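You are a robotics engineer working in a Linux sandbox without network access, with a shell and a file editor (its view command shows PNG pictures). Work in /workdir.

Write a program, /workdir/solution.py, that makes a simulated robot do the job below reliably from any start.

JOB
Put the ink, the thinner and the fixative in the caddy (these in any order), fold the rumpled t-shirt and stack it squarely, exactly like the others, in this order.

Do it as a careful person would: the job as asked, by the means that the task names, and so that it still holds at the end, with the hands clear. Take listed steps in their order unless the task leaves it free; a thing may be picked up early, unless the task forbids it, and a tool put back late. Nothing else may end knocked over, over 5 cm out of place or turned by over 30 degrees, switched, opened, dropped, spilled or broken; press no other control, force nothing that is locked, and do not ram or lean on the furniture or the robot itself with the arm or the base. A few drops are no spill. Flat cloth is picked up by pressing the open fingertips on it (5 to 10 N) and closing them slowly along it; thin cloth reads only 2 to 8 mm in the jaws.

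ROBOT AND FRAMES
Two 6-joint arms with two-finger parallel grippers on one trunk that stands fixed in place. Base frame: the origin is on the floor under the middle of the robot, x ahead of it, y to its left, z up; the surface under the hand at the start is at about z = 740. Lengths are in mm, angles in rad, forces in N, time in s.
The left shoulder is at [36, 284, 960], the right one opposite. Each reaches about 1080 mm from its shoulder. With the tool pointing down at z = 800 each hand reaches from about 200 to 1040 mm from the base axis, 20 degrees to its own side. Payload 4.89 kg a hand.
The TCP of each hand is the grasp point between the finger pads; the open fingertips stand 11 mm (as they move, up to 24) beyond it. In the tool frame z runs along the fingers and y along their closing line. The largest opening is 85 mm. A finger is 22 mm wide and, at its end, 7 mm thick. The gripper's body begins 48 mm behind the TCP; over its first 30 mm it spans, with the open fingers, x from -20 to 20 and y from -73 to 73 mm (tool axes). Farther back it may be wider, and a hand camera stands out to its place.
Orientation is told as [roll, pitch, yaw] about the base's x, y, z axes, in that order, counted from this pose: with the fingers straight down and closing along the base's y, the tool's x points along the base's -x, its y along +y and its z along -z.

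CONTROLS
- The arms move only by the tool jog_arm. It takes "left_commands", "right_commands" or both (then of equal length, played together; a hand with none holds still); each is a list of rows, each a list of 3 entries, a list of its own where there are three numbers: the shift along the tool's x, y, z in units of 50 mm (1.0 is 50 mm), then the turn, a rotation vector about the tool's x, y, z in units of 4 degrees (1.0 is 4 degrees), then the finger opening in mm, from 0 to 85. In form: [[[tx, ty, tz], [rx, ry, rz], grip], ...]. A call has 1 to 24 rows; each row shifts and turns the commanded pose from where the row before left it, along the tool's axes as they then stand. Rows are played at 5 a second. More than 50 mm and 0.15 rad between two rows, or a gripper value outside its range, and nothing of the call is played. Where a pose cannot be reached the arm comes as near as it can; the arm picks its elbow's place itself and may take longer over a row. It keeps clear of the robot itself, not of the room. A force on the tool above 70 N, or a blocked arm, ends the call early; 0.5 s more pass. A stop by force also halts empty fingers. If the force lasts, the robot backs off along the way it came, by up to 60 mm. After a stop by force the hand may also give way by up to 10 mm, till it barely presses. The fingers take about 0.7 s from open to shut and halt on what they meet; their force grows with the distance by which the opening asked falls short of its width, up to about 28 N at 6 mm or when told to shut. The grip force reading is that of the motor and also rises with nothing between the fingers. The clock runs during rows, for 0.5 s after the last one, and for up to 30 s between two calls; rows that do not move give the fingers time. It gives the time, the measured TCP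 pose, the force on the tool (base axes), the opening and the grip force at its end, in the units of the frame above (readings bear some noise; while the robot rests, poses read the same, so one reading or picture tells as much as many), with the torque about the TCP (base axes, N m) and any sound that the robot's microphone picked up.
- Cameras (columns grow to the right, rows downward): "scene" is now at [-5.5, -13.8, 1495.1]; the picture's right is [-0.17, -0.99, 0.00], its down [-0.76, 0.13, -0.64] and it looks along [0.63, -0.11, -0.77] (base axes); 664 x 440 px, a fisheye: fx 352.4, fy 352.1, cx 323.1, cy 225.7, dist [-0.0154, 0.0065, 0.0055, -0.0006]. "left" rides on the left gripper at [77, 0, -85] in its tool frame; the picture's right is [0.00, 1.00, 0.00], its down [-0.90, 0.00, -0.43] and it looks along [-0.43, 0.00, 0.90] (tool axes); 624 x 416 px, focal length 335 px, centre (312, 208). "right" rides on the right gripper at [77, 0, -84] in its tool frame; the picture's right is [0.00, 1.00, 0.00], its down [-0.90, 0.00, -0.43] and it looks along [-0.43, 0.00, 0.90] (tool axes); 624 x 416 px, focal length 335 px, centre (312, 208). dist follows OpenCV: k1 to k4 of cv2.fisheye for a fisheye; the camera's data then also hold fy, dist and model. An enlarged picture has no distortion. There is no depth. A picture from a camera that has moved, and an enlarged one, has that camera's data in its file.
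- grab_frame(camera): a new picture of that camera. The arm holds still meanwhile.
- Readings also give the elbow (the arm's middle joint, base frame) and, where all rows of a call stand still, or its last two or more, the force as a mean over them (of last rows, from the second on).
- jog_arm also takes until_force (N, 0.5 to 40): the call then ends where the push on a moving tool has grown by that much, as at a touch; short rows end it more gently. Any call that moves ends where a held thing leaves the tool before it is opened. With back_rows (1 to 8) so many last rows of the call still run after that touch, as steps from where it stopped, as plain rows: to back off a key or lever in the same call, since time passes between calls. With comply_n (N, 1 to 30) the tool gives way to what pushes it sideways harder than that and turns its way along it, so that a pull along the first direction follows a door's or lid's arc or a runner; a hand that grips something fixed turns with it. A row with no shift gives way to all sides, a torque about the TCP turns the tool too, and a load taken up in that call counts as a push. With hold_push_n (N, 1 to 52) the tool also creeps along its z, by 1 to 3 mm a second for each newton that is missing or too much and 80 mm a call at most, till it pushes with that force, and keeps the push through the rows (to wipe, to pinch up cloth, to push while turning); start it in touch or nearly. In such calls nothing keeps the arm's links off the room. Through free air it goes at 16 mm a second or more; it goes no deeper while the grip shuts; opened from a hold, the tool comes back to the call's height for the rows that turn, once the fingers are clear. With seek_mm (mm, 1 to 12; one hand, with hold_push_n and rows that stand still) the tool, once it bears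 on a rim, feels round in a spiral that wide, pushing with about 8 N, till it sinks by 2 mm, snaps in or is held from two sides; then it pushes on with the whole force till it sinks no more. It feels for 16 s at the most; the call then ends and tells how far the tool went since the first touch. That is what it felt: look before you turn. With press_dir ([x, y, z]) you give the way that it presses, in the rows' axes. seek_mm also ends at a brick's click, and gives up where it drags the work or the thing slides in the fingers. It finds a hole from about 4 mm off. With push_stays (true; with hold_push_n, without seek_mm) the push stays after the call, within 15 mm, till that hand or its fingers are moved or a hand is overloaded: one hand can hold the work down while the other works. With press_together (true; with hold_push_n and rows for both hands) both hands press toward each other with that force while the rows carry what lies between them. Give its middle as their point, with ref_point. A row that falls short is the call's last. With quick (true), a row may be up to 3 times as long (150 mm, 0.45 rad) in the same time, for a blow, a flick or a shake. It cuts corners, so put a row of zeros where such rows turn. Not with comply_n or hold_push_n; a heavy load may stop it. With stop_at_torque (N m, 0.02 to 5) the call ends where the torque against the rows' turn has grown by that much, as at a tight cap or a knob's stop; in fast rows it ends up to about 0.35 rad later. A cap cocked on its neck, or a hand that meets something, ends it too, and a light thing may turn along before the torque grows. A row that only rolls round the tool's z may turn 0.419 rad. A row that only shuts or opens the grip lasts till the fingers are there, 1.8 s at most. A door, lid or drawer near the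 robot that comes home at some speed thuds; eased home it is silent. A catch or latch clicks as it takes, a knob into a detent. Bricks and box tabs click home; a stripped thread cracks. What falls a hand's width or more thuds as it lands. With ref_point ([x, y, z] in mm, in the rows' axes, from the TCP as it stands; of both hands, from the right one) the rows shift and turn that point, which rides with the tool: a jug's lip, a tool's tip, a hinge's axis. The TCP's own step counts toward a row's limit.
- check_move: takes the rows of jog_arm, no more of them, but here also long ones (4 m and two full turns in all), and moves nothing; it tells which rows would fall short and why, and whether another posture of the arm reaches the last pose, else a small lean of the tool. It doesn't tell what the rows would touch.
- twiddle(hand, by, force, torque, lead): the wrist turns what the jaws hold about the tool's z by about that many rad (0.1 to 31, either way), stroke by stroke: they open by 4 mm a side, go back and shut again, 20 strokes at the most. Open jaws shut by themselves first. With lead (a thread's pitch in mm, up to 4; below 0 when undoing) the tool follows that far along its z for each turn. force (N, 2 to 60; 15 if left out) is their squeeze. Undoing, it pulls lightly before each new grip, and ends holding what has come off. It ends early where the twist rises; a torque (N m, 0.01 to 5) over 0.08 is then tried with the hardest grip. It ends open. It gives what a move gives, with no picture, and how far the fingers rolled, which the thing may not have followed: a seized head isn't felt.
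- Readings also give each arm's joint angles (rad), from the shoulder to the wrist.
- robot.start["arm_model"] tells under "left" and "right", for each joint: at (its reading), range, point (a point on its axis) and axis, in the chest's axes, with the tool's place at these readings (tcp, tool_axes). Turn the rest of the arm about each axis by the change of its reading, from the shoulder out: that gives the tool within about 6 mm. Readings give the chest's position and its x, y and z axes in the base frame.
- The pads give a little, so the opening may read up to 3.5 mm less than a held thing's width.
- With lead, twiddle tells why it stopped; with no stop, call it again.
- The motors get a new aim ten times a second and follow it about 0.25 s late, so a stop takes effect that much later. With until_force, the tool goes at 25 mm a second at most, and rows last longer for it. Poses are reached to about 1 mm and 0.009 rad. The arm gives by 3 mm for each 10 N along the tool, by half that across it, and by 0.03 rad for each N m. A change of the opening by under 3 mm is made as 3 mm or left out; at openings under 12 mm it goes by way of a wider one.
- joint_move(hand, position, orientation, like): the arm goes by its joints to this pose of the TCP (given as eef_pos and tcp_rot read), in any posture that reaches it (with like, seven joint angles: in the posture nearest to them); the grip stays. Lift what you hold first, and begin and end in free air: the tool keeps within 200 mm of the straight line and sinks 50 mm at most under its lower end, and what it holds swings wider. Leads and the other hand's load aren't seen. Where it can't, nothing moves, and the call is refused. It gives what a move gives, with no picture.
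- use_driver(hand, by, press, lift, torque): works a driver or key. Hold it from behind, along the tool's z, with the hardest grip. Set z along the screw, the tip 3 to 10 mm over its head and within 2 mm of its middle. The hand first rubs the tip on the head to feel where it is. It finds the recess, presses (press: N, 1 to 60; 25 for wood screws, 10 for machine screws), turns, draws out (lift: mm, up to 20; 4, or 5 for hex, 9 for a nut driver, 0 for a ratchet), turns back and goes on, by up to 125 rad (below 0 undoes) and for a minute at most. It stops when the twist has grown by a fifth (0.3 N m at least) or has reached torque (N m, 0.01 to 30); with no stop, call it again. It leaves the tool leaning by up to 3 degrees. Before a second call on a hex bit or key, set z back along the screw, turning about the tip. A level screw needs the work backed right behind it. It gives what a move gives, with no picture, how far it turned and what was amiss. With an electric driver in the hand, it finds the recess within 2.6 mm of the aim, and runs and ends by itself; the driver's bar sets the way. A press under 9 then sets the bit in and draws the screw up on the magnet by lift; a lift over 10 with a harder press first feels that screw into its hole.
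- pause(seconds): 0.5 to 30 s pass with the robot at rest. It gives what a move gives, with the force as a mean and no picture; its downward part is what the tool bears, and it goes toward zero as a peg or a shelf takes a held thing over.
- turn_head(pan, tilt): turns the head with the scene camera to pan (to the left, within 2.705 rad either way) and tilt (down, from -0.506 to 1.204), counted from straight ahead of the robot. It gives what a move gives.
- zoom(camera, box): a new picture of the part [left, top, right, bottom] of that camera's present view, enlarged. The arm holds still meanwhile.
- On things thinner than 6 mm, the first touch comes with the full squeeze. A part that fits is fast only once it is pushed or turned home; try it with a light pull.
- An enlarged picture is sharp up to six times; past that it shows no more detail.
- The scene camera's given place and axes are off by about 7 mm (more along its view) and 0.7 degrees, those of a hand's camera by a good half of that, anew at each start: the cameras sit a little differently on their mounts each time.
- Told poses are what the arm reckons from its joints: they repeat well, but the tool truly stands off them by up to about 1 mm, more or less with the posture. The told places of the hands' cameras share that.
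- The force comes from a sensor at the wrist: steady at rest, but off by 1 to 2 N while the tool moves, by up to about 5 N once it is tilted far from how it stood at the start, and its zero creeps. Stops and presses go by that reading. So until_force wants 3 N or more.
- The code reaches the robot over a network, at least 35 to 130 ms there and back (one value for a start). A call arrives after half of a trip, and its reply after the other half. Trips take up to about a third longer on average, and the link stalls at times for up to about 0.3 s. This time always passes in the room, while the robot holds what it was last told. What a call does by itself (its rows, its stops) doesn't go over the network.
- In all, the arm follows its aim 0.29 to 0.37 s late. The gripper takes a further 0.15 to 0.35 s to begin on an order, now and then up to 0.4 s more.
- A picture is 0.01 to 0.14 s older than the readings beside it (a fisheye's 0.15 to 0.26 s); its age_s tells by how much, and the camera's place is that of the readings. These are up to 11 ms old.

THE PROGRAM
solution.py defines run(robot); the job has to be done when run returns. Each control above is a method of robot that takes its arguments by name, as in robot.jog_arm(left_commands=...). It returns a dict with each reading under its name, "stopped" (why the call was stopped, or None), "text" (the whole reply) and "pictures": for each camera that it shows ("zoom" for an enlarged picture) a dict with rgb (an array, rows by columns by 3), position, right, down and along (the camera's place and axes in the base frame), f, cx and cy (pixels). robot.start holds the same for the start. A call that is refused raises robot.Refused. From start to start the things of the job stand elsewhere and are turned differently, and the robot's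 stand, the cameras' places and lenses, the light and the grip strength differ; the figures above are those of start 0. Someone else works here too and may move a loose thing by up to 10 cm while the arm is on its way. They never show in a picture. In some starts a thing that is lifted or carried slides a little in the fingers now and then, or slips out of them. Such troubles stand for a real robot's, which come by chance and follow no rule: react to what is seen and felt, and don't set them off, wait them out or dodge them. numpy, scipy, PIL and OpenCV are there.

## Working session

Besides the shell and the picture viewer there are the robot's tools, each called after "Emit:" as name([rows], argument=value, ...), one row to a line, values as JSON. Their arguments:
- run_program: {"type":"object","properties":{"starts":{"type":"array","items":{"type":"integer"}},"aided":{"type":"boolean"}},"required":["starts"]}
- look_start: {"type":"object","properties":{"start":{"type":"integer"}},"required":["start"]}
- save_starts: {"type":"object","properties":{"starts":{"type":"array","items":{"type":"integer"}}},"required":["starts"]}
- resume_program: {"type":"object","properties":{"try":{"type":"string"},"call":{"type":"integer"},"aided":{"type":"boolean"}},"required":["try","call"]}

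Start 0 reads:
clock: 0.0
left_eef_pos: [522.3, 202.7, 1014.4]
left_tcp_rot: [0.0, 0.0, 0.0]
left_contact_force: [0.0, 0.0, 0.0]
left_ft_torque: [0.0, 0.0, 0.0]
left_gripper_width: 85.2
left_grasp_force: 0.1
left_joint angles: [0.175, 0.054, 0.0, 1.85, 1.902, 1.571, 0.175]
left_elbow: [81.0, 409.1, 1383.9]
right_eef_pos: [565.5, -260.4, 1079.2]
right_tcp_rot: [0.0, 0.0, -0.002]
right_contact_force: [0.0, 0.0, 0.0]
right_ft_torque: [0.0, 0.0, 0.0]
right_gripper_width: 85.2
right_grasp_force: 0.1
right_joint angles: [0.051, 0.061, 0.0, 1.67, 1.733, 1.571, 0.052]
right_elbow: [86.0, -412.1, 1384.0]
chest position: [0.0, 0.1, 960.1]
chest axes: [[1.0, 0.0, 0.0], [0.0, 1.0, 0.0], [0.0, 0.0, 1.0]]
head pan, tilt: [-0.169, 0.883]
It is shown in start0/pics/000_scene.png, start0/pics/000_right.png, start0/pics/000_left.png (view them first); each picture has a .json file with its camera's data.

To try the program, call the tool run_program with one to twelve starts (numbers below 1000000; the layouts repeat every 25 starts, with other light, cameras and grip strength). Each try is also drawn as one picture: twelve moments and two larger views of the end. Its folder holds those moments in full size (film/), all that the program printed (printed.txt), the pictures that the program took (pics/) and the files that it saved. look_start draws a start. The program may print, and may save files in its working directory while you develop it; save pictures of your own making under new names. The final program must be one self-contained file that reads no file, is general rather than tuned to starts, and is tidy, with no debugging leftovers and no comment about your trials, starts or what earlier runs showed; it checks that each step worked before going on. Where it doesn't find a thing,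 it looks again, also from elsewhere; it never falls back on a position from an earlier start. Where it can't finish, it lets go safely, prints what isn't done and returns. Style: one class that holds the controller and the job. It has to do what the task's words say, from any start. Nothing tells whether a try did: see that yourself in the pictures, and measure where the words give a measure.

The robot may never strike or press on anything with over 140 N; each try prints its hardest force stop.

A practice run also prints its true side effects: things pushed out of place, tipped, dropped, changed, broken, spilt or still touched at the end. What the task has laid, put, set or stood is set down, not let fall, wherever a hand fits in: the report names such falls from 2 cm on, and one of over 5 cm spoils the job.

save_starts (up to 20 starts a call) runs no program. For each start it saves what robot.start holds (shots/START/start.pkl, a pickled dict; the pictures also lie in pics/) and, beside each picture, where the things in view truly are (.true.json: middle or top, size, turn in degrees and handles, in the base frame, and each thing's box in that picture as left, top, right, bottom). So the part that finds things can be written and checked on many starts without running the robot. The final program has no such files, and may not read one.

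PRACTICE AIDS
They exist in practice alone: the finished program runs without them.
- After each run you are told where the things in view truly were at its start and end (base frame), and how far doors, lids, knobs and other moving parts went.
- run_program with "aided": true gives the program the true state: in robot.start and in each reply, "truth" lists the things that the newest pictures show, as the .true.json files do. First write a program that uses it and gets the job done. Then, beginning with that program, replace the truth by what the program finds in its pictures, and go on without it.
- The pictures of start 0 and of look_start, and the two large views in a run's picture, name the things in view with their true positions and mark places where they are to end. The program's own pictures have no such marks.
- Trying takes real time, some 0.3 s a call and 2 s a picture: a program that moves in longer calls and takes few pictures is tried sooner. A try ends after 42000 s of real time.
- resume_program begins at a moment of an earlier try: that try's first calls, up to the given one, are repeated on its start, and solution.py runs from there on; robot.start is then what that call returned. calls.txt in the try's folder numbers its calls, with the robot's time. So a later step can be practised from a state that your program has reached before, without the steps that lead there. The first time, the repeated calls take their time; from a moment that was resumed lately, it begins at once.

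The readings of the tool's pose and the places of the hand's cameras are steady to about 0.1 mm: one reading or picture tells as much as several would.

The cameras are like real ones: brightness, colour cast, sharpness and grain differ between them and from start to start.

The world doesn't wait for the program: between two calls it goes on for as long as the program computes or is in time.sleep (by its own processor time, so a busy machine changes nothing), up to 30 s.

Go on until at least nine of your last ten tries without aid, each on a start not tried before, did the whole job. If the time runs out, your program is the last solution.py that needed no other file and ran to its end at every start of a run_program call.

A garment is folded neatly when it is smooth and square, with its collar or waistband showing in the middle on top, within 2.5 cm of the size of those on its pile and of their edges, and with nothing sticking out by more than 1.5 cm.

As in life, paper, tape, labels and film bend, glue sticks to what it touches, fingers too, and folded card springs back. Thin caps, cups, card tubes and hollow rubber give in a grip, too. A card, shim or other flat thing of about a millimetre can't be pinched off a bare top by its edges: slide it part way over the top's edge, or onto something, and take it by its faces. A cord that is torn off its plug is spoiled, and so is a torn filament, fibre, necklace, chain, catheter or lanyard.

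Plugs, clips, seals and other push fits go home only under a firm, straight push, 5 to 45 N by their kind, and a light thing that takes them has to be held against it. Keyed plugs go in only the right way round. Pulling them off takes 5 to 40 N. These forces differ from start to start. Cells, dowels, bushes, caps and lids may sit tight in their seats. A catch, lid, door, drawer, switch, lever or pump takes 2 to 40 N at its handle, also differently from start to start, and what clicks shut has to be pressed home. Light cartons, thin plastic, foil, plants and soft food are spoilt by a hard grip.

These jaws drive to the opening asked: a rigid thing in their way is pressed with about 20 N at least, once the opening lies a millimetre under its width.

```bash
cd /workdir; ls -laR . | head -50; cat start0/pics/*.json; nproc; free -g; python3 -c "import cv2, scipy, numpy; print(cv2.__version__, scipy.__version__, numpy.__version__)"; pip list 2>/dev/null
```

```text
.:
total 16
drwxr-xr-x  4 agent agent 4096 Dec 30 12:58 .
drwxr-xr-x 22 root  root  4096 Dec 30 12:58 ..
drwxr-xr-x  2 agent agent 4096 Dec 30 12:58 pics
drwxr-xr-x  3 agent agent 4096 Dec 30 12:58 start0

./pics:
total 8
drwxr-xr-x 2 agent agent 4096 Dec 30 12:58 .
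drwxr-xr-x 4 agent agent 4096 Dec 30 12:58 ..

./start0:
total 12
drwxr-xr-x 3 agent agent 4096 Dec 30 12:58 .
drwxr-xr-x 4 agent agent 4096 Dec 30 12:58 ..
drwxr-xr-x 2 agent agent 4096 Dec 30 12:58 pics

./start0/pics:
total 1072
drwxr-xr-x 2 agent agent   4096 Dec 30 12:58 .
drwxr-xr-x 3 agent agent   4096 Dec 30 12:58 ..
-rw-r--r-- 1 agent agent    192 Jan  1  1970 000_left.json
-rw-r--r-- 1 agent agent 310324 Jan  1  1970 000_left.png
-rw-r--r-- 1 agent agent    195 Jan  1  1970 000_right.json
-rw-r--r-- 1 agent agent 327501 Jan  1  1970 000_right.png
-rw-r--r-- 1 agent agent    273 Jan  1  1970 000_scene.json
-rw-r--r-- 1 agent agent 436605 Jan  1  1970 000_scene.png
{"position": [445.9, 202.7, 1099.8], "right": [-0.0, 1.0, -0.0004], "down": [0.9027, 0.0001, 0.4304], "along": [0.4304, -0.0003, -0.9027], "f": 334.7, "cx": 312.0, "cy": 208.0, "age_s": 0.017}{"position": [488.3, -260.0, 1163.4], "right": [0.0013, 1.0, -0.0016], "down": [0.9022, -0.0004, 0.4315], "along": [0.4315, -0.002, -0.9022], "f": 334.7, "cx": 312.0, "cy": 208.0, "age_s": 0.038}{"position": [-5.5, -13.8, 1495.1], "right": [-0.1688, -0.9856, 0.0], "down": [-0.7611, 0.1304, -0.6354], "along": [0.6262, -0.1073, -0.7722], "f": 352.4, "cx": 323.1, "cy": 225.7, "fy": 352.1, "dist": [-0.0154, 0.0065, 0.0055, -0.0006], "model": "fisheye", "age_s": 0.244}2
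               total        used        free      shared  buff/cache   available
Mem:               3           0           3           0           0           3
Swap:              0           0           0
4.12.0 1.16.1 2.3.5
```

View /workdir/start0/pics/000_scene.png

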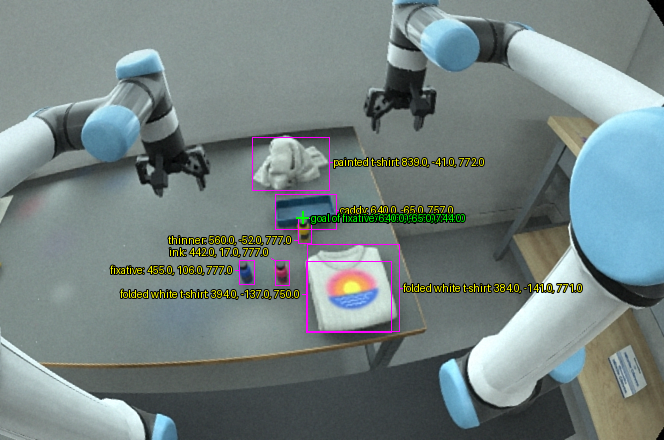

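View /workdir/start0/pics/000_right.png

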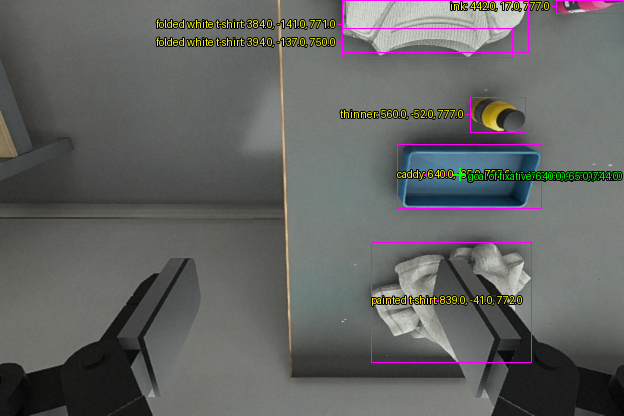

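View /workdir/start0/pics/000_left.png

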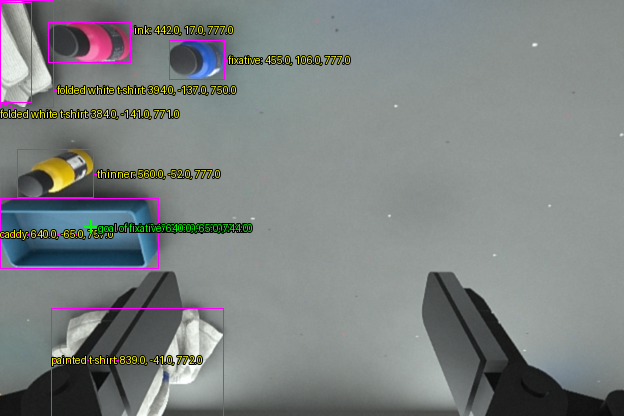

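Emit:
save_starts(starts=[0,1,2,3,4,5,6,7,8,9,10,11,12,13,14,15,16,17,18,19])

```text
shots/0: start.pkl, pics/000_scene.true.json, pics/000_right.true.json, pics/000_left.true.json
shots/1: start.pkl, pics/000_scene.true.json, pics/000_right.true.json, pics/000_left.true.json
shots/2: start.pkl, pics/000_scene.true.json, pics/000_right.true.json, pics/000_left.true.json
shots/3: start.pkl, pics/000_scene.true.json, pics/000_right.true.json, pics/000_left.true.json
shots/4: start.pkl, pics/000_scene.true.json, pics/000_right.true.json, pics/000_left.true.json
shots/5: start.pkl, pics/000_scene.true.json, pics/000_right.true.json, pics/000_left.true.json
shots/6: start.pkl, pics/000_scene.true.json, pics/000_right.true.json, pics/000_left.true.json
shots/7: start.pkl, pics/000_scene.true.json, pics/000_right.true.json, pics/000_left.true.json
shots/8: start.pkl, pics/000_scene.true.json, pics/000_right.true.json, pics/000_left.true.json
shots/9: start.pkl, pics/000_scene.true.json, pics/000_right.true.json, pics/000_left.true.json
shots/10: start.pkl, pics/000_scene.true.json, pics/000_right.true.json, pics/000_left.true.json
shots/11: start.pkl, pics/000_scene.true.json, pics/000_right.true.json, pics/000_left.true.json
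shots/12: start.pkl, pics/000_scene.true.json, pics/000_right.true.json, pics/000_left.true.json
shots/13: start.pkl, pics/000_scene.true.json, pics/000_right.true.json, pics/000_left.true.json
shots/14: start.pkl, pics/000_scene.true.json, pics/000_right.true.json, pics/000_left.true.json
shots/15: start.pkl, pics/000_scene.true.json, pics/000_right.true.json, pics/000_left.true.json
shots/16: start.pkl, pics/000_scene.true.json, pics/000_right.true.json, pics/000_left.true.json
shots/17: start.pkl, pics/000_scene.true.json, pics/000_right.true.json, pics/000_left.true.json
shots/18: start.pkl, pics/000_scene.true.json, pics/000_right.true.json, pics/000_left.true.json
shots/19: start.pkl, pics/000_scene.true.json, pics/000_right.true.json, pics/000_left.true.json
```

Emit:
save_starts(starts=[20,21,22,23,24,25,26,27,28,29])

```text
shots/20: start.pkl, pics/000_scene.true.json, pics/000_right.true.json, pics/000_left.true.json
shots/21: start.pkl, pics/000_scene.true.json, pics/000_right.true.json, pics/000_left.true.json
shots/22: start.pkl, pics/000_scene.true.json, pics/000_right.true.json, pics/000_left.true.json
shots/23: start.pkl, pics/000_scene.true.json, pics/000_right.true.json, pics/000_left.true.json
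shots/24: start.pkl, pics/000_scene.true.json, pics/000_right.true.json, pics/000_left.true.json
shots/25: start.pkl, pics/000_scene.true.json, pics/000_right.true.json, pics/000_left.true.json
shots/26: start.pkl, pics/000_scene.true.json, pics/000_right.true.json, pics/000_left.true.json
shots/27: start.pkl, pics/000_scene.true.json, pics/000_right.true.json, pics/000_left.true.json
shots/28: start.pkl, pics/000_scene.true.json, pics/000_right.true.json, pics/000_left.true.json
shots/29: start.pkl, pics/000_scene.true.json, pics/000_right.true.json, pics/000_left.true.json
```

```bash
cd /workdir; ls shots/0 shots/0/pics; cat shots/0/pics/000_scene.true.json; echo; python3 -c "
import pickle
s=pickle.load(open('shots/0/start.pkl','rb'))
for k,v in s.items():
    if k=='pictures':
        for c,p in v.items(): print(c,{a:(b if a!='rgb' else b.shape) for a,b in p.items()})
    else: print(k,':',v)
"
```

```text
shots/0:
pics
start.pkl

shots/0/pics:
000_left.json
000_left.png
000_left.true.json
000_right.json
000_right.png
000_right.true.json
000_scene.json
000_scene.png
000_scene.true.json
{"time_s": 0.0, "things": [{"name": "ink", "centre": [442.0, 17.0, 777.0], "size": [30.0, 29.0, 74.0], "yaw": -4.0, "tilt": 0, "foot_top_z": [740.0, 814.0], "box": [275, 260, 289, 285]}, {"name": "paint caddy", "top": [640.0, -65.0, 744.0], "size": [154.0, 69.0], "yaw": -90.0}, {"name": "thinner", "centre": [560.0, -52.0, 777.0], "size": [30.0, 29.0, 74.0], "yaw": 120.0, "tilt": 0, "foot_top_z": [740.0, 814.0], "box": [298, 218, 311, 243]}, {"name": "fixative", "centre": [455.0, 106.0, 777.0], "size": [30.0, 29.0, 74.0], "yaw": 37.0, "tilt": 0, "foot_top_z": [740.0, 814.0], "box": [239, 260, 254, 284]}, {"name": "painted t-shirt", "centre": [839.0, -41.0, 772.0], "corners": [[768.0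, 46.0, 743.0], [836.0, -168.0, 748.0], [913.0, -120.0, 742.0], [814.0, 79.0, 744.0]], "top_z": 851.0, "own_corners": [[765.0, -13.0, 741.0], [835.0, -34.0, 741.0], [845.0, -151.0, 741.0], [820.0, 52.0, 741.0]], "lies_open": 0.21, "neck": [907.0, -95.0, 745.0], "box": [252, 137, 329, 190]}, {"name": "folded white t-shirt", "centre": [384.0, -141.0, 771.0], "size": [189.0, 229.0, 21.0], "yaw": -88.0, "tilt": 0, "foot_top_z": [761.0, 782.0], "box": [307, 244, 399, 331]}, {"name": "caddy", "centre": [640.0, -65.0, 757.0], "size": [160.0, 75.0, 35.0], "yaw": -90.0, "tilt": 0, "foot_top_z": [740.0, 775.0], "box": [275, 194, 336, 229]}, {"name": "folded white t-shirt", "centre": [394.0, -137.0, 750.0], "size": [189.0, 229.0, 21.0], "yaw": -91.0, "tilt": 0, "foot_top_z": [738.0, 762.0], "box": [306, 261, 391, 332]}]}
stopped : None
text : clock: 0.0
left_eef_pos: [522.3, 202.7, 1014.4]
left_tcp_rot: [0.0, 0.0, 0.0]
left_contact_force: [0.0, 0.0, 0.0]
left_ft_torque: [0.0, 0.0, 0.0]
left_gripper_width: 85.2
left_grasp_force: 0.1
left_joint angles: [0.175, 0.054, 0.0, 1.85, 1.902, 1.571, 0.175]
left_elbow: [81.0, 409.1, 1383.9]
right_eef_pos: [565.5, -260.4, 1079.2]
right_tcp_rot: [0.0, 0.0, -0.002]
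right_contact_force: [0.0, 0.0, 0.0]
right_ft_torque: [0.0, 0.0, 0.0]
right_gripper_width: 85.2
right_grasp_force: 0.1
right_joint angles: [0.051, 0.061, 0.0, 1.67, 1.733, 1.571, 0.052]
right_elbow: [86.0, -412.1, 1384.0]
chest position: [0.0, 0.1, 960.1]
chest axes: [[1.0, 0.0, 0.0], [0.0, 1.0, 0.0], [0.0, 0.0, 1.0]]
head pan, tilt: [-0.169, 0.883]
clock : 0.0
left_eef_pos : [522.3, 202.7, 1014.4]
left_tcp_rot : [0.0, 0.0, 0.0]
left_contact_force : [0.0, 0.0, 0.0]
left_ft_torque : [0.0, 0.0, 0.0]
left_gripper_width : 85.2
left_grasp_force : 0.1
left_joint angles : [0.175, 0.054, 0.0, 1.85, 1.902, 1.571, 0.175]
left_elbow : [81.0, 409.1, 1383.9]
right_eef_pos : [565.5, -260.4, 1079.2]
right_tcp_rot : [0.0, 0.0, -0.002]
right_contact_force : [0.0, 0.0, 0.0]
right_ft_torque : [0.0, 0.0, 0.0]
right_gripper_width : 85.2
right_grasp_force : 0.1
right_joint angles : [0.051, 0.061, 0.0, 1.67, 1.733, 1.571, 0.052]
right_elbow : [86.0, -412.1, 1384.0]
chest position : [0.0, 0.1, 960.1]
chest axes : [[1.0, 0.0, 0.0], [0.0, 1.0, 0.0], [0.0, 0.0, 1.0]]
head pan, tilt : [-0.169, 0.883]
scene {'position': array([  -5.5,  -13.8, 1495.1]), 'right': array([-0.1688, -0.9856,  0.    ]), 'down': array([-0.7611,  0.1304, -0.6354]), 'along': array([ 0.6262, -0.1073, -0.7722]), 'f': 352.4, 'cx': 323.1, 'cy': 225.7, 'fy': 352.1, 'dist': array([-0.0154,  0.0065,  0.0055, -0.0006]), 'model': 'fisheye', 'age_s': 0.244, 'rgb': (440, 664, 3)}
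right {'position': array([ 488.3, -260. , 1163.4]), 'right': array([ 0.0013,  1.    , -0.0016]), 'down': array([ 9.022e-01, -4.000e-04,  4.315e-01]), 'along': array([ 0.4315, -0.002 , -0.9022]), 'f': 334.7, 'cx': 312.0, 'cy': 208.0, 'age_s': 0.038, 'rgb': (416, 624, 3)}
left {'position': array([ 445.9,  202.7, 1099.8]), 'right': array([-0.e+00,  1.e+00, -4.e-04]), 'down': array([9.027e-01, 1.000e-04, 4.304e-01]), 'along': array([ 4.304e-01, -3.000e-04, -9.027e-01]), 'f': 334.7, 'cx': 312.0, 'cy': 208.0, 'age_s': 0.017, 'rgb': (416, 624, 3)}
arm_model : {'left': {'at': [0.17418, 0.05358, 0.0, 1.84935, 1.90241, 1.57062, 0.17436], 'range': [[-2.96706, 2.96706], [-1.65806, 1.95477], [0.0, 0.0], [0.03491, 2.86234], [-1.15192, 4.76475], [-2.96706, 2.96706], [-3.05433, 3.05433]], 'point': [[60.0, 420.0, 0.0], [36.1, 284.1, 0.0], [36.1, 284.1, 0.0], [81.2, 409.2, 424.4], [446.2, 344.9, 296.6], [424.2, 219.8, 296.6], [522.6, 202.5, 196.5]], 'axis': [[0.0, 0.0, -1.0], [0.1733, 0.9849, 0.0], [0.0, 0.0, 0.0], [0.1733, 0.9849, 0.0], [-0.1733, -0.9849, 0.0], [0.9849, -0.1733, -0.0007], [0.0007, 0.0, 1.0]], 'slides': [False, False, False, False, False, False, False], 'tcp': [522.5, 202.5, 54.4], 'tool_axes': [[-1.0, -0.0002, 0.0007], [-0.0002, 1.0, 0.0], [-0.0007, 0.0, -1.0]]}, 'right': {'at': [0.05096, 0.06126, 0.0, 1.67098, 1.73259, 1.57167, 0.05184], 'range': [[-2.96706, 2.96706], [-1.65806, 1.95477], [0.0, 0.0], [0.03491, 2.86234], [-1.15192, 4.76475], [-2.96706, 2.96706], [-3.05433, 3.05433]], 'point': [[60.0, -420.0, 0.0], [53.0, -282.2, 0.0], [53.0, -282.2, 0.0], [85.6, -411.7, 424.2], [472.0, -392.0, 361.2], [465.5, -265.2, 361.2], [565.4, -260.2, 261.2]], 'axis': [[0.0, 0.0, 1.0], [-0.0509, 0.9987, 0.0], [0.0, 0.0, 0.0], [-0.0509, 0.9987, 0.0], [0.0509, -0.9987, 0.0], [-0.9987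, -0.0509, -0.0003], [0.0003, -0.0008, -1.0]], 'slides': [False, False, False, False, False, False, False], 'tcp': [565.5, -260.3, 119.2], 'tool_axes': [[-1.0, 0.0009, -0.0003], [0.0009, 1.0, -0.0008], [0.0003, -0.0008, -1.0]]}}
```

```bash
cd /workdir; mkdir -p tools view; cat > tools/sheet.py <<'E'
import pickle, numpy as np, cv2, sys
def load(i): return pickle.load(open(f'/workdir/shots/{i}/start.pkl','rb'))
for name,ids in (('a',range(0,9)),('b',range(9,18)),('c',range(18,27))):
    ims=[]
    for i in ids:
        s=load(i); im=s['pictures']['scene']['rgb'].copy()
        im=cv2.resize(im,(664,440))
        cv2.putText(im,str(i),(10,30),0,1,(255,0,0),2); ims.append(im)
    g=np.vstack([np.hstack(ims[r*3:r*3+3]) for r in range(3)])
    cv2.imwrite(f'/workdir/view/sheet_{name}.png',g[:,:,::-1])
E
python3 tools/sheet.py
python3 - <<'E'
import json,pickle
for i in range(30):
    t=json.load(open(f'/workdir/shots/{i}/pics/000_scene.true.json'))['things']
    s=pickle.load(open(f'/workdir/shots/{i}/start.pkl','rb'))
    print('---',i,s['chest position'],s['chest axes'][0],s['head pan, tilt'],s['pictures']['scene']['position'],s['pictures']['scene']['rgb'].shape,s['pictures']['scene']['f'],s['pictures']['left']['f'],s['left_eef_pos'],s['right_eef_pos'])
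    for o in t:
        print('   ',o['name'],o.get('centre',o.get('top')),o.get('size'),o.get('yaw'),o.get('foot_top_z',o.get('top_z')),o.get('lies_open',''))
E
```

```text
--- 0 [0.0, 0.1, 960.1] [1.0, 0.0, 0.0] [-0.169, 0.883] [  -5.5  -13.8 1495.1] (440, 664, 3) 352.4 334.7 [522.3, 202.7, 1014.4] [565.5, -260.4, 1079.2]
    ink [442.0, 17.0, 777.0] [30.0, 29.0, 74.0] -4.0 [740.0, 814.0] 
    paint caddy [640.0, -65.0, 744.0] [154.0, 69.0] -90.0 None 
    thinner [560.0, -52.0, 777.0] [30.0, 29.0, 74.0] 120.0 [740.0, 814.0] 
    fixative [455.0, 106.0, 777.0] [30.0, 29.0, 74.0] 37.0 [740.0, 814.0] 
    painted t-shirt [839.0, -41.0, 772.0] None None 851.0 0.21
    folded white t-shirt [384.0, -141.0, 771.0] [189.0, 229.0, 21.0] -88.0 [761.0, 782.0] 
    caddy [640.0, -65.0, 757.0] [160.0, 75.0, 35.0] -90.0 [740.0, 775.0] 
    folded white t-shirt [394.0, -137.0, 750.0] [189.0, 229.0, 21.0] -91.0 [738.0, 762.0] 
--- 1 [-0.1, -0.1, 960.0] [1.0, 0.0, 0.0] [0.026, 0.822] [-1.0000e+00  2.2000e+00  1.5001e+03] (440, 664, 3) 352.4 334.7 [647.4, 249.4, 1048.3] [564.5, -194.4, 1047.2]
    ink [388.0, 90.0, 777.0] [30.0, 29.0, 74.0] -57.0 [740.0, 814.0] 
    paint caddy [572.0, -72.0, 744.0] [154.0, 69.0] -100.0 None 
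    thinner [455.0, 101.0, 777.0] [30.0, 29.0, 74.0] -138.0 [740.0, 814.0] 
    fixative [677.0, 97.0, 777.0] [30.0, 29.0, 74.0] -46.0 [740.0, 814.0] 
    painted t-shirt [788.0, -96.0, 772.0] None None 851.0 0.21
    caddy [572.0, -72.0, 757.0] [160.0, 75.0, 35.0] -100.0 [740.0, 775.0] 
    folded white t-shirt [350.0, -118.0, 771.0] [189.0, 229.0, 21.0] -88.0 [761.0, 782.0] 
    folded white t-shirt [360.0, -112.0, 750.0] [189.0, 229.0, 21.0] -90.0 [738.0, 762.0] 
--- 2 [0.2, -0.0, 960.0] [1.0, -0.0002, 0.0] [-0.185, 0.742] [   1.7  -16.4 1507.1] (440, 664, 3) 352.4 334.7 [554.4, 78.3, 1093.6] [601.8, -444.6, 1074.6]
    ink [734.0, 31.0, 777.0] [30.0, 29.0, 74.0] -128.0 [740.0, 814.0] 
    paint caddy [726.0, -193.0, 744.0] [154.0, 69.0] 44.0 None 
    thinner [661.0, -76.0, 777.0] [30.0, 29.0, 74.0] -64.0 [740.0, 814.0] 
    fixative [847.0, -31.0, 777.0] [30.0, 29.0, 74.0] -96.0 [740.0, 814.0] 
    painted t-shirt [867.0, -319.0, 772.0] None None 851.0 0.2
    folded white t-shirt [515.0, 27.0, 771.0] [189.0, 229.0, 21.0] -132.0 [761.0, 782.0] 
    folded white t-shirt [527.0, 23.0, 750.0] [189.0, 229.0, 21.0] -135.0 [738.0, 762.0] 
    caddy [726.0, -193.0, 757.0] [160.0, 75.0, 35.0] 44.0 [740.0, 775.0] 
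--- 3 [-0.1, -0.1, 959.9] [1.0, 0.0, 0.0] [-0.087, 0.77] [   1.6   -7.6 1504.6] (440, 664, 3) 352.4 334.7 [546.3, 126.2, 1108.0] [488.4, -275.0, 1088.5]
    ink [571.0, 30.0, 777.0] [30.0, 29.0, 74.0] -72.0 [740.0, 814.0] 
    paint caddy [619.0, -222.0, 744.0] [154.0, 69.0] -104.0 None 
    thinner [668.0, 99.0, 777.0] [30.0, 29.0, 74.0] 52.0 [740.0, 814.0] 
    fixative [712.0, -48.0, 777.0] [30.0, 29.0, 74.0] -167.0 [740.0, 814.0] 
    painted t-shirt [894.0, -152.0, 772.0] None None 851.0 0.2
    folded white t-shirt [389.0, -192.0, 771.0] [189.0, 229.0, 21.0] -91.0 [761.0, 782.0] 
    folded white t-shirt [399.0, -190.0, 750.0] [189.0, 229.0, 21.0] -94.0 [738.0, 762.0] 
    caddy [619.0, -222.0, 757.0] [160.0, 75.0, 35.0] -104.0 [740.0, 775.0] 
--- 4 [-0.0, -0.0, 960.0] [1.0, 0.0, 0.0] [0.079, 0.97] [ -10.1    6.  1488.2] (440, 664, 3) 352.4 334.7 [626.3, 302.4, 1020.2] [560.9, -280.9, 1097.5]
    ink [530.0, 29.0, 777.0] [30.0, 29.0, 74.0] -180.0 [740.0, 814.0] 
    paint caddy [572.0, -100.0, 744.0] [154.0, 69.0] -114.0 None 
    thinner [681.0, 31.0, 777.0] [30.0, 29.0, 74.0] -38.0 [740.0, 814.0] 
    fixative [508.0, 90.0, 777.0] [30.0, 29.0, 74.0] -139.0 [740.0, 814.0] 
    painted t-shirt [857.0, -85.0, 772.0] None None 851.0 0.21
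    caddy [572.0, -100.0, 757.0] [160.0, 75.0, 35.0] -114.0 [740.0, 775.0] 
    folded white t-shirt [350.0, -141.0, 771.0] [189.0, 229.0, 21.0] -90.0 [761.0, 782.0] 
    folded white t-shirt [360.0, -138.0, 750.0] [189.0, 229.0, 21.0] -92.0 [738.0, 762.0] 
--- 5 [-0.0, -0.1, 960.1] [1.0, 0.0, 0.0] [-0.476, 1.03] [ -22.1  -33.  1483.7] (440, 664, 3) 352.4 334.7 [646.7, 305.3, 1007.4] [610.6, -151.7, 1092.4]
    ink [717.0, 174.0, 777.0] [30.0, 29.0, 74.0] -96.0 [740.0, 814.0] 
    paint caddy [518.0, 150.0, 744.0] [154.0, 69.0] -156.0 None 
    thinner [662.0, 119.0, 777.0] [30.0, 29.0, 74.0] -97.0 [740.0, 814.0] 
    fixative [629.0, -90.0, 777.0] [30.0, 29.0, 74.0] 145.0 [740.0, 814.0] 
    painted t-shirt [833.0, -3.0, 772.0] None None 851.0 0.2
    caddy [518.0, 150.0, 757.0] [160.0, 75.0, 35.0] -156.0 [740.0, 775.0] 
    folded white t-shirt [409.0, -93.0, 771.0] [189.0, 229.0, 21.0] -92.0 [761.0, 782.0] 
    folded white t-shirt [419.0, -92.0, 750.0] [189.0, 229.0, 21.0] -95.0 [738.0, 762.0] 
--- 6 [0.1, 0.1, 959.9] [1.0, 0.0, 0.0] [0.175, 1.014] [ -14.1   12.6 1484.8] (440, 664, 3) 352.4 334.7 [503.4, 245.3, 1091.4] [631.2, -244.7, 1109.0]
    ink [744.0, 202.0, 777.0] [30.0, 29.0, 74.0] 30.0 [740.0, 814.0] 
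    paint caddy [610.0, -57.0, 744.0] [154.0, 69.0] -110.0 None 
    thinner [440.0, 124.0, 777.0] [30.0, 29.0, 74.0] -155.0 [740.0, 814.0] 
    fixative [592.0, 133.0, 777.0] [30.0, 29.0, 74.0] -118.0 [740.0, 814.0] 
    painted t-shirt [788.0, -60.0, 772.0] None None 851.0 0.21
    caddy [610.0, -57.0, 757.0] [160.0, 75.0, 35.0] -110.0 [740.0, 775.0] 
--- 7 [-0.1, 0.1, 960.1] [1.0, 0.0004, 0.0] [-0.239, 0.738] [ 9.0000e-01 -2.1200e+01  1.5074e+03] (440, 664, 3) 352.4 334.7 [558.7, 37.7, 1059.8] [463.1, -484.3, 1039.6]
    ink [862.0, -173.0, 777.0] [30.0, 29.0, 74.0] -167.0 [740.0, 814.0] 
    paint caddy [802.0, -431.0, 744.0] [154.0, 69.0] -66.0 None 
    thinner [674.0, -201.0, 777.0] [30.0, 29.0, 74.0] -98.0 [740.0, 814.0] 
    fixative [741.0, -113.0, 777.0] [30.0, 29.0, 74.0] 41.0 [740.0, 814.0] 
    painted t-shirt [973.0, -375.0, 772.0] None None 851.0 0.2
    folded white t-shirt [492.0, -386.0, 771.0] [189.0, 229.0, 21.0] -87.0 [761.0, 782.0] 
    folded white t-shirt [502.0, -380.0, 750.0] [189.0, 229.0, 21.0] -90.0 [738.0, 762.0] 
    caddy [802.0, -431.0, 757.0] [160.0, 75.0, 35.0] -66.0 [740.0, 775.0] 
--- 8 [-0.0, -0.1, 960.0] [1.0, 0.0004, 0.0] [0.19, 0.986] [ -12.4   14.3 1487. ] (440, 664, 3) 352.4 334.7 [592.1, 254.5, 1007.6] [667.7, -289.3, 1064.4]
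    ink [437.0, 66.0, 777.0] [30.0, 29.0, 74.0] 26.0 [740.0, 814.0] 
    paint caddy [659.0, -94.0, 744.0] [154.0, 69.0] -54.0 None 
    thinner [535.0, 146.0, 777.0] [30.0, 29.0, 74.0] 22.0 [740.0, 814.0] 
    fixative [639.0, 29.0, 777.0] [30.0, 29.0, 74.0] 144.0 [740.0, 814.0] 
    painted t-shirt [886.0, 31.0, 772.0] None None 851.0 0.2
    caddy [659.0, -94.0, 757.0] [160.0, 75.0, 35.0] -54.0 [740.0, 775.0] 
    folded white t-shirt [399.0, -123.0, 771.0] [189.0, 229.0, 21.0] -89.0 [761.0, 782.0] 
    folded white t-shirt [409.0, -119.0, 750.0] [189.0, 229.0, 21.0] -91.0 [738.0, 762.0] 
--- 9 [-0.1, 0.1, 959.9] [1.0, 0.0004, 0.0] [0.344, 0.895] [  -9.8   27.2 1494. ] (440, 664, 3) 352.4 334.7 [540.2, 147.9, 1031.8] [622.4, -328.0, 1098.2]
    ink [403.0, -5.0, 777.0] [30.0, 29.0, 74.0] -111.0 [740.0, 814.0] 
    paint caddy [611.0, -167.0, 744.0] [154.0, 69.0] -85.0 None 
    thinner [466.0, 9.0, 777.0] [30.0, 29.0, 74.0] 33.0 [740.0, 814.0] 
    fixative [689.0, 116.0, 777.0] [30.0, 29.0, 74.0] -175.0 [740.0, 814.0] 
    painted t-shirt [782.0, -73.0, 772.0] None None 851.0 0.21
    caddy [611.0, -167.0, 757.0] [160.0, 75.0, 35.0] -85.0 [740.0, 775.0] 
    folded white t-shirt [353.0, -160.0, 771.0] [189.0, 229.0, 21.0] -89.0 [761.0, 782.0] 
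--- 10 [-0.0, -0.1, 959.9] [1.0, 0.0, 0.0] [0.086, 0.801] [  -0.     7.4 1501.8] (440, 664, 3) 352.4 334.7 [536.4, 288.6, 1002.2] [561.6, -237.2, 1015.3]
    ink [630.0, 13.0, 777.0] [30.0, 29.0, 74.0] 30.0 [740.0, 814.0] 
    paint caddy [700.0, -126.0, 744.0] [154.0, 69.0] -93.0 None 
    thinner [464.0, 138.0, 777.0] [30.0, 29.0, 74.0] 39.0 [740.0, 814.0] 
    fixative [675.0, 143.0, 777.0] [30.0, 29.0, 74.0] 46.0 [740.0, 814.0] 
    painted t-shirt [844.0, 2.0, 772.0] None None 851.0 0.21
    caddy [700.0, -126.0, 757.0] [160.0, 75.0, 35.0] -93.0 [740.0, 775.0] 
    folded white t-shirt [401.0, -61.0, 771.0] [189.0, 229.0, 21.0] -90.0 [761.0, 782.0] 
    folded white t-shirt [411.0, -58.0, 750.0] [189.0, 229.0, 21.0] -92.0 [738.0, 762.0] 
--- 11 [0.0, -0.1, 959.7] [1.0, 0.0, 0.0] [0.349, 0.89] [  -9.6   27.7 1494.5] (440, 664, 3) 352.4 334.7 [652.7, 311.5, 1031.3] [514.3, -223.1, 1071.0]
    ink [348.0, 46.0, 777.0] [30.0, 29.0, 74.0] -155.0 [740.0, 814.0] 
    paint caddy [590.0, 128.0, 744.0] [154.0, 69.0] -38.0 None 
    thinner [402.0, 96.0, 777.0] [30.0, 29.0, 74.0] 166.0 [740.0, 814.0] 
    fixative [436.0, 5.0, 777.0] [30.0, 29.0, 74.0] -1.0 [740.0, 814.0] 
    painted t-shirt [816.0, -136.0, 772.0] None None 851.0 0.21
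    folded white t-shirt [387.0, -160.0, 771.0] [189.0, 229.0, 21.0] -91.0 [761.0, 782.0] 
    caddy [590.0, 128.0, 757.0] [160.0, 75.0, 35.0] -38.0 [740.0, 775.0] 
    folded white t-shirt [397.0, -158.0, 750.0] [189.0, 229.0, 21.0] -94.0 [738.0, 762.0] 
--- 12 [0.1, 0.0, 960.1] [1.0, 0.0, 0.0] [0.051, 0.449] [  13.1    5.  1534.9] (440, 664, 3) 352.4 334.7 [697.3, 260.5, 1007.2] [602.0, -288.5, 1020.7]
    ink [639.0, -25.0, 777.0] [30.0, 29.0, 74.0] 120.0 [740.0, 814.0] 
    paint caddy [664.0, -178.0, 744.0] [154.0, 69.0] -83.0 None 
    thinner [627.0, 100.0, 777.0] [30.0, 29.0, 74.0] -102.0 [740.0, 814.0] 
    fixative [521.0, 51.0, 777.0] [30.0, 29.0, 74.0] -59.0 [740.0, 814.0] 
    painted t-shirt [805.0, -41.0, 772.0] None None 851.0 0.21
    caddy [664.0, -178.0, 757.0] [160.0, 75.0, 35.0] -83.0 [740.0, 775.0] 
    folded white t-shirt [353.0, -160.0, 771.0] [189.0, 229.0, 21.0] -89.0 [761.0, 782.0] 
    folded white t-shirt [363.0, -156.0, 750.0] [189.0, 229.0, 21.0] -91.0 [738.0, 762.0] 
--- 13 [-0.0, 0.0, 960.1] [1.0, 0.0004, 0.0] [0.065, 0.799] [2.0000e-01 5.5000e+00 1.5021e+03] (440, 664, 3) 352.4 334.7 [667.8, 363.0, 1047.0] [553.5, -89.6, 1095.9]
    ink [548.0, 220.0, 777.0] [30.0, 29.0, 74.0] 86.0 [740.0, 814.0] 
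    paint caddy [639.0, -10.0, 744.0] [154.0, 69.0] 77.0 None 
    thinner [637.0, 152.0, 777.0] [30.0, 29.0, 74.0] -50.0 [740.0, 814.0] 
    fixative [663.0, 298.0, 777.0] [30.0, 29.0, 74.0] 149.0 [740.0, 814.0] 
    painted t-shirt [897.0, 42.0, 772.0] None None 851.0 0.2
    caddy [639.0, -10.0, 757.0] [160.0, 75.0, 35.0] 77.0 [740.0, 775.0] 
    folded white t-shirt [407.0, 3.0, 771.0] [189.0, 229.0, 21.0] -99.0 [761.0, 782.0] 
    folded white t-shirt [417.0, 0.0, 750.0] [189.0, 229.0, 21.0] -102.0 [738.0, 762.0] 
--- 14 [0.1, -0.2, 960.0] [1.0, 0.0004, 0.0] [-0.089, 0.771] [ 1.5000e+00 -7.8000e+00  1.5045e+03] (440, 664, 3) 352.4 334.7 [636.4, 167.3, 1047.7] [640.6, -363.9, 1112.6]
    ink [670.0, 179.0, 777.0] [30.0, 29.0, 74.0] 12.0 [740.0, 814.0] 
    paint caddy [680.0, -58.0, 744.0] [154.0, 69.0] 94.0 None 
    thinner [619.0, -273.0, 777.0] [30.0, 29.0, 74.0] 4.0 [740.0, 814.0] 
    fixative [576.0, 1.0, 777.0] [30.0, 29.0, 74.0] 172.0 [740.0, 814.0] 
    painted t-shirt [909.0, -135.0, 772.0] None None 851.0 0.21
    caddy [680.0, -58.0, 757.0] [160.0, 75.0, 35.0] 94.0 [740.0, 775.0] 
--- 15 [0.0, -0.1, 959.9] [1.0, 0.0, 0.0] [-0.468, 0.606] [-1.2000e+00 -4.2800e+01  1.5197e+03] (440, 664, 3) 352.4 334.7 [657.6, 280.1, 1015.1] [535.6, -167.2, 1108.4]
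    ink [506.0, 92.0, 777.0] [30.0, 29.0, 74.0] -113.0 [740.0, 814.0] 
    paint caddy [708.0, -143.0, 744.0] [154.0, 69.0] -101.0 None 
    thinner [579.0, 56.0, 777.0] [30.0, 29.0, 74.0] 129.0 [740.0, 814.0] 
    fixative [649.0, 112.0, 777.0] [30.0, 29.0, 74.0] 67.0 [740.0, 814.0] 
    painted t-shirt [882.0, 21.0, 772.0] None None 851.0 0.21
    folded white t-shirt [398.0, -94.0, 771.0] [189.0, 229.0, 21.0] -85.0 [761.0, 782.0] 
    folded white t-shirt [410.0, -86.0, 750.0] [189.0, 229.0, 21.0] -88.0 [738.0, 762.0] 
    caddy [708.0, -143.0, 757.0] [160.0, 75.0, 35.0] -101.0 [740.0, 775.0] 
--- 16 [0.1, 0.1, 959.9] [1.0, 0.0, 0.0] [-0.084, 0.78] [ 1.1000e+00 -7.2000e+00  1.5036e+03] (440, 664, 3) 352.4 334.7 [622.8, 128.1, 1063.5] [643.1, -452.3, 1095.5]
    ink [590.0, -92.0, 777.0] [30.0, 29.0, 74.0] -157.0 [740.0, 814.0] 
    paint caddy [711.0, -240.0, 744.0] [154.0, 69.0] -76.0 None 
    thinner [654.0, 135.0, 777.0] [30.0, 29.0, 74.0] -123.0 [740.0, 814.0] 
    fixative [666.0, -44.0, 777.0] [30.0, 29.0, 74.0] 46.0 [740.0, 814.0] 
    painted t-shirt [855.0, -191.0, 772.0] None None 851.0 0.2
    caddy [711.0, -240.0, 757.0] [160.0, 75.0, 35.0] -76.0 [740.0, 775.0] 
--- 17 [-0.1, 0.1, 960.1] [1.0, 0.0, 0.0] [-0.188, 0.813] [  -1.9  -16.  1500.9] (440, 664, 3) 352.4 334.7 [535.7, 167.7, 1053.7] [520.6, -208.4, 1073.0]
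    ink [542.0, -48.0, 777.0] [30.0, 29.0, 74.0] -131.0 [740.0, 814.0] 
    paint caddy [652.0, -103.0, 744.0] [154.0, 69.0] -119.0 None 
    thinner [699.0, 87.0, 777.0] [30.0, 29.0, 74.0] -140.0 [740.0, 814.0] 
    fixative [765.0, 52.0, 777.0] [30.0, 29.0, 74.0] 22.0 [740.0, 814.0] 
    painted t-shirt [901.0, -131.0, 772.0] None None 851.0 0.21
    folded white t-shirt [402.0, -205.0, 771.0] [189.0, 229.0, 21.0] -89.0 [761.0, 782.0] 
    folded white t-shirt [412.0, -201.0, 750.0] [189.0, 229.0, 21.0] -92.0 [738.0, 762.0] 
    caddy [652.0, -103.0, 757.0] [160.0, 75.0, 35.0] -119.0 [740.0, 775.0] 
--- 18 [0.2, 0.1, 959.9] [1.0, 0.0, 0.0] [0.218, 0.798] [-1.5000e+00  1.8600e+01  1.5023e+03] (440, 664, 3) 352.4 334.7 [628.9, 391.3, 1035.6] [639.2, -159.5, 1039.9]
    ink [467.0, 203.0, 777.0] [30.0, 29.0, 74.0] -47.0 [740.0, 814.0] 
    paint caddy [584.0, -51.0, 744.0] [154.0, 69.0] -86.0 None 
    thinner [528.0, 262.0, 777.0] [30.0, 29.0, 74.0] 135.0 [740.0, 814.0] 
    fixative [686.0, 151.0, 777.0] [30.0, 29.0, 74.0] -36.0 [740.0, 814.0] 
    painted t-shirt [851.0, 35.0, 772.0] None None 851.0 0.21
    caddy [584.0, -51.0, 757.0] [160.0, 75.0, 35.0] -86.0 [740.0, 775.0] 
    folded white t-shirt [336.0, 19.0, 771.0] [189.0, 229.0, 21.0] -89.0 [761.0, 782.0] 
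--- 19 [-0.0, -0.1, 960.0] [1.0, 0.0, 0.0] [-0.215, 0.817] [  -2.5  -18.2 1500.5] (440, 664, 3) 352.4 334.7 [608.3, 201.0, 1099.2] [541.3, -291.0, 1057.4]
    ink [641.0, -100.0, 777.0] [30.0, 29.0, 74.0] 89.0 [740.0, 814.0] 
    paint caddy [695.0, -239.0, 744.0] [154.0, 69.0] -98.0 None 
    thinner [669.0, 26.0, 777.0] [30.0, 29.0, 74.0] 145.0 [740.0, 814.0] 
    fixative [478.0, 21.0, 777.0] [30.0, 29.0, 74.0] 135.0 [740.0, 814.0] 
    painted t-shirt [870.0, -181.0, 772.0] None None 851.0 0.21
    folded white t-shirt [392.0, -210.0, 771.0] [189.0, 229.0, 21.0] -90.0 [761.0, 782.0] 
    caddy [695.0, -239.0, 757.0] [160.0, 75.0, 35.0] -98.0 [740.0, 775.0] 
    folded white t-shirt [402.0, -208.0, 750.0] [189.0, 229.0, 21.0] -93.0 [738.0, 762.0] 
--- 20 [-0.0, -0.0, 960.1] [1.0, 0.0, 0.0] [-0.417, 0.962] [ -15.9  -31.  1488.7] (440, 664, 3) 352.4 334.7 [535.3, 166.1, 1002.4] [605.6, -421.8, 1110.6]
    ink [638.0, -39.0, 777.0] [30.0, 29.0, 74.0] 110.0 [740.0, 814.0] 
    paint caddy [670.0, -234.0, 744.0] [154.0, 69.0] -83.0 None 
    thinner [518.0, -57.0, 777.0] [30.0, 29.0, 74.0] 26.0 [740.0, 814.0] 
    fixative [720.0, 51.0, 777.0] [30.0, 29.0, 74.0] -105.0 [740.0, 814.0] 
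    painted t-shirt [955.0, -198.0, 772.0] None None 851.0 0.21
    caddy [670.0, -234.0, 757.0] [160.0, 75.0, 35.0] -83.0 [740.0, 775.0] 
    folded white t-shirt [457.0, -211.0, 771.0] [189.0, 229.0, 21.0] -92.0 [761.0, 782.0] 
    folded white t-shirt [467.0, -210.0, 750.0] [189.0, 229.0, 21.0] -94.0 [738.0, 762.0] 
--- 21 [0.0, -0.1, 959.9] [1.0, -0.0002, 0.0] [-0.627, 0.674] [ -11.2  -54.1 1513.3] (440, 664, 3) 352.4 334.7 [557.6, 58.1, 1036.3] [601.0, -493.2, 1038.6]
    ink [713.0, -131.0, 777.0] [30.0, 29.0, 74.0] -23.0 [740.0, 814.0] 
    paint caddy [666.0, -289.0, 744.0] [154.0, 69.0] -105.0 None 
    thinner [888.0, -80.0, 777.0] [30.0, 29.0, 74.0] -55.0 [740.0, 814.0] 
    fixative [738.0, 57.0, 777.0] [30.0, 29.0, 74.0] 138.0 [740.0, 814.0] 
    painted t-shirt [887.0, -342.0, 772.0] None None 851.0 0.2
    folded white t-shirt [486.0, -82.0, 771.0] [189.0, 229.0, 21.0] -133.0 [761.0, 782.0] 
    folded white t-shirt [497.0, -86.0, 750.0] [189.0, 229.0, 21.0] -135.0 [738.0, 762.0] 
    caddy [666.0, -289.0, 757.0] [160.0, 75.0, 35.0] -105.0 [740.0, 775.0] 
--- 22 [-0.1, 0.0, 960.1] [1.0, 0.0, 0.0] [-0.499, 1.126] [ -29.1  -31.  1477.2] (440, 664, 3) 352.4 334.7 [574.4, 369.9, 1068.0] [625.4, -196.8, 1105.1]
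    ink [670.0, -42.0, 777.0] [30.0, 29.0, 74.0] 1.0 [740.0, 814.0] 
    paint caddy [568.0, -85.0, 744.0] [154.0, 69.0] -82.0 None 
    thinner [395.0, 210.0, 777.0] [30.0, 29.0, 74.0] -37.0 [740.0, 814.0] 
    fixative [613.0, 183.0, 777.0] [30.0, 29.0, 74.0] 42.0 [740.0, 814.0] 
    painted t-shirt [773.0, -53.0, 772.0] None None 851.0 0.21
    caddy [568.0, -85.0, 757.0] [160.0, 75.0, 35.0] -82.0 [740.0, 775.0] 
--- 23 [-0.0, -0.3, 960.0] [1.0, 0.0, 0.0] [-0.199, 0.871] [  -5.3  -16.3 1496. ] (440, 664, 3) 352.4 334.7 [560.8, 7.7, 1083.5] [523.7, -588.7, 1061.4]
    ink [642.0, -89.0, 777.0] [30.0, 29.0, 74.0] -151.0 [740.0, 814.0] 
    paint caddy [615.0, -313.0, 744.0] [154.0, 69.0] -113.0 None 
    thinner [861.0, -221.0, 777.0] [30.0, 29.0, 74.0] 132.0 [740.0, 814.0] 
    fixative [742.0, -217.0, 777.0] [30.0, 29.0, 74.0] 124.0 [740.0, 814.0] 
    painted t-shirt [820.0, -411.0, 772.0] None None 851.0 0.21
    folded white t-shirt [419.0, -150.0, 771.0] [189.0, 229.0, 21.0] -134.0 [761.0, 782.0] 
    folded white t-shirt [429.0, -155.0, 750.0] [189.0, 229.0, 21.0] -136.0 [738.0, 762.0] 
    caddy [615.0, -313.0, 757.0] [160.0, 75.0, 35.0] -113.0 [740.0, 775.0] 
--- 24 [-0.1, 0.0, 960.1] [1.0, 0.0, 0.0] [0.33, 0.939] [ -12.    25.3 1490.6] (440, 664, 3) 352.4 334.7 [536.2, 165.2, 1072.3] [586.2, -281.1, 1025.6]
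    ink [609.0, -2.0, 777.0] [30.0, 29.0, 74.0] 27.0 [740.0, 814.0] 
    paint caddy [589.0, -155.0, 744.0] [154.0, 69.0] -83.0 None 
    thinner [428.0, 110.0, 777.0] [30.0, 29.0, 74.0] 37.0 [740.0, 814.0] 
    fixative [490.0, 56.0, 777.0] [30.0, 29.0, 74.0] -159.0 [740.0, 814.0] 
    painted t-shirt [828.0, -156.0, 772.0] None None 851.0 0.2
    caddy [589.0, -155.0, 757.0] [160.0, 75.0, 35.0] -83.0 [740.0, 775.0] 
    folded white t-shirt [343.0, -136.0, 771.0] [189.0, 229.0, 21.0] -86.0 [761.0, 782.0] 
    folded white t-shirt [355.0, -130.0, 750.0] [189.0, 229.0, 21.0] -89.0 [738.0, 762.0] 
--- 25 [0.1, 0.0, 960.2] [1.0, 0.0, 0.0] [0.267, 0.956] [ -11.7   20.3 1489.2] (440, 664, 3) 352.4 334.7 [595.9, 203.1, 1086.8] [572.7, -260.6, 1020.4]
    ink [442.0, 17.0, 777.0] [30.0, 29.0, 74.0] -4.0 [740.0, 814.0] 
    paint caddy [640.0, -65.0, 744.0] [154.0, 69.0] -90.0 None 
    thinner [560.0, -52.0, 777.0] [30.0, 29.0, 74.0] 120.0 [740.0, 814.0] 
    fixative [455.0, 106.0, 777.0] [30.0, 29.0, 74.0] 37.0 [740.0, 814.0] 
    painted t-shirt [839.0, -41.0, 772.0] None None 851.0 0.21
    folded white t-shirt [384.0, -141.0, 771.0] [189.0, 229.0, 21.0] -88.0 [761.0, 782.0] 
    caddy [640.0, -65.0, 757.0] [160.0, 75.0, 35.0] -90.0 [740.0, 775.0] 
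    folded white t-shirt [394.0, -137.0, 750.0] [189.0, 229.0, 21.0] -91.0 [738.0, 762.0] 
--- 26 [0.2, 0.2, 960.0] [1.0, 0.0, 0.0] [-0.044, 0.871] [  -3.8   -3.6 1496. ] (440, 664, 3) 352.4 334.7 [525.8, 192.6, 1105.3] [530.5, -181.7, 1102.6]
    ink [388.0, 90.0, 777.0] [30.0, 29.0, 74.0] -57.0 [740.0, 814.0] 
    paint caddy [572.0, -72.0, 744.0] [154.0, 69.0] -100.0 None 
    thinner [455.0, 101.0, 777.0] [30.0, 29.0, 74.0] -138.0 [740.0, 814.0] 
    fixative [677.0, 97.0, 777.0] [30.0, 29.0, 74.0] -46.0 [740.0, 814.0] 
    painted t-shirt [788.0, -96.0, 772.0] None None 851.0 0.21
    caddy [572.0, -72.0, 757.0] [160.0, 75.0, 35.0] -100.0 [740.0, 775.0] 
    folded white t-shirt [350.0, -118.0, 771.0] [189.0, 229.0, 21.0] -88.0 [761.0, 782.0] 
    folded white t-shirt [360.0, -112.0, 750.0] [189.0, 229.0, 21.0] -90.0 [738.0, 762.0] 
--- 27 [-0.2, -0.1, 960.0] [1.0, -0.0002, 0.0] [-0.354, 0.41] [   7.8  -34.7 1538.8] (440, 664, 3) 352.4 334.7 [544.6, 133.0, 1093.9] [672.0, -437.8, 1007.3]
    ink [734.0, 31.0, 777.0] [30.0, 29.0, 74.0] -128.0 [740.0, 814.0] 
    paint caddy [726.0, -193.0, 744.0] [154.0, 69.0] 44.0 None 
    thinner [661.0, -76.0, 777.0] [30.0, 29.0, 74.0] -64.0 [740.0, 814.0] 
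    fixative [847.0, -31.0, 777.0] [30.0, 29.0, 74.0] -96.0 [740.0, 814.0] 
    painted t-shirt [867.0, -319.0, 772.0] None None 851.0 0.2
    folded white t-shirt [515.0, 27.0, 771.0] [189.0, 229.0, 21.0] -132.0 [761.0, 782.0] 
    caddy [726.0, -193.0, 757.0] [160.0, 75.0, 35.0] 44.0 [740.0, 775.0] 
    folded white t-shirt [527.0, 23.0, 750.0] [189.0, 229.0, 21.0] -135.0 [738.0, 762.0] 
--- 28 [0.0, -0.1, 959.9] [1.0, 0.0004, 0.0] [-0.108, 0.778] [ 9.0000e-01 -9.4000e+00  1.5038e+03] (440, 664, 3) 352.4 334.7 [605.2, 233.4, 1100.7] [624.1, -338.9, 1066.7]
    ink [571.0, 30.0, 777.0] [30.0, 29.0, 74.0] -72.0 [740.0, 814.0] 
    paint caddy [619.0, -221.0, 744.0] [154.0, 69.0] -104.0 None 
    thinner [668.0, 99.0, 777.0] [30.0, 29.0, 74.0] 52.0 [740.0, 814.0] 
    fixative [712.0, -48.0, 777.0] [30.0, 29.0, 74.0] -167.0 [740.0, 814.0] 
    painted t-shirt [895.0, -152.0, 772.0] None None 851.0 0.2
    caddy [619.0, -221.0, 757.0] [160.0, 75.0, 35.0] -104.0 [740.0, 775.0] 
    folded white t-shirt [389.0, -192.0, 771.0] [189.0, 229.0, 21.0] -91.0 [761.0, 782.0] 
    folded white t-shirt [399.0, -190.0, 750.0] [189.0, 229.0, 21.0] -94.0 [738.0, 762.0] 
--- 29 [0.0, 0.1, 960.0] [1.0, 0.0, 0.0] [-0.11, 0.819] [   2.4   -9.7 1496.8] (440, 664, 3) 352.4 334.7 [522.5, 202.8, 1092.7] [610.8, -282.1, 1087.2]
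    ink [530.0, 29.0, 777.0] [30.0, 29.0, 74.0] -180.0 [740.0, 814.0] 
    paint caddy [572.0, -100.0, 744.0] [154.0, 69.0] -114.0 None 
    thinner [681.0, 31.0, 777.0] [30.0, 29.0, 74.0] -38.0 [740.0, 814.0] 
    fixative [508.0, 90.0, 777.0] [30.0, 29.0, 74.0] -139.0 [740.0, 814.0] 
    painted t-shirt [857.0, -85.0, 772.0] None None 851.0 0.21
    caddy [572.0, -100.0, 757.0] [160.0, 75.0, 35.0] -114.0 [740.0, 775.0] 
    folded white t-shirt [350.0, -141.0, 771.0] [189.0, 229.0, 21.0] -90.0 [761.0, 782.0] 
    folded white t-shirt [360.0, -138.0, 750.0] [189.0, 229.0, 21.0] -92.0 [738.0, 762.0] 
```

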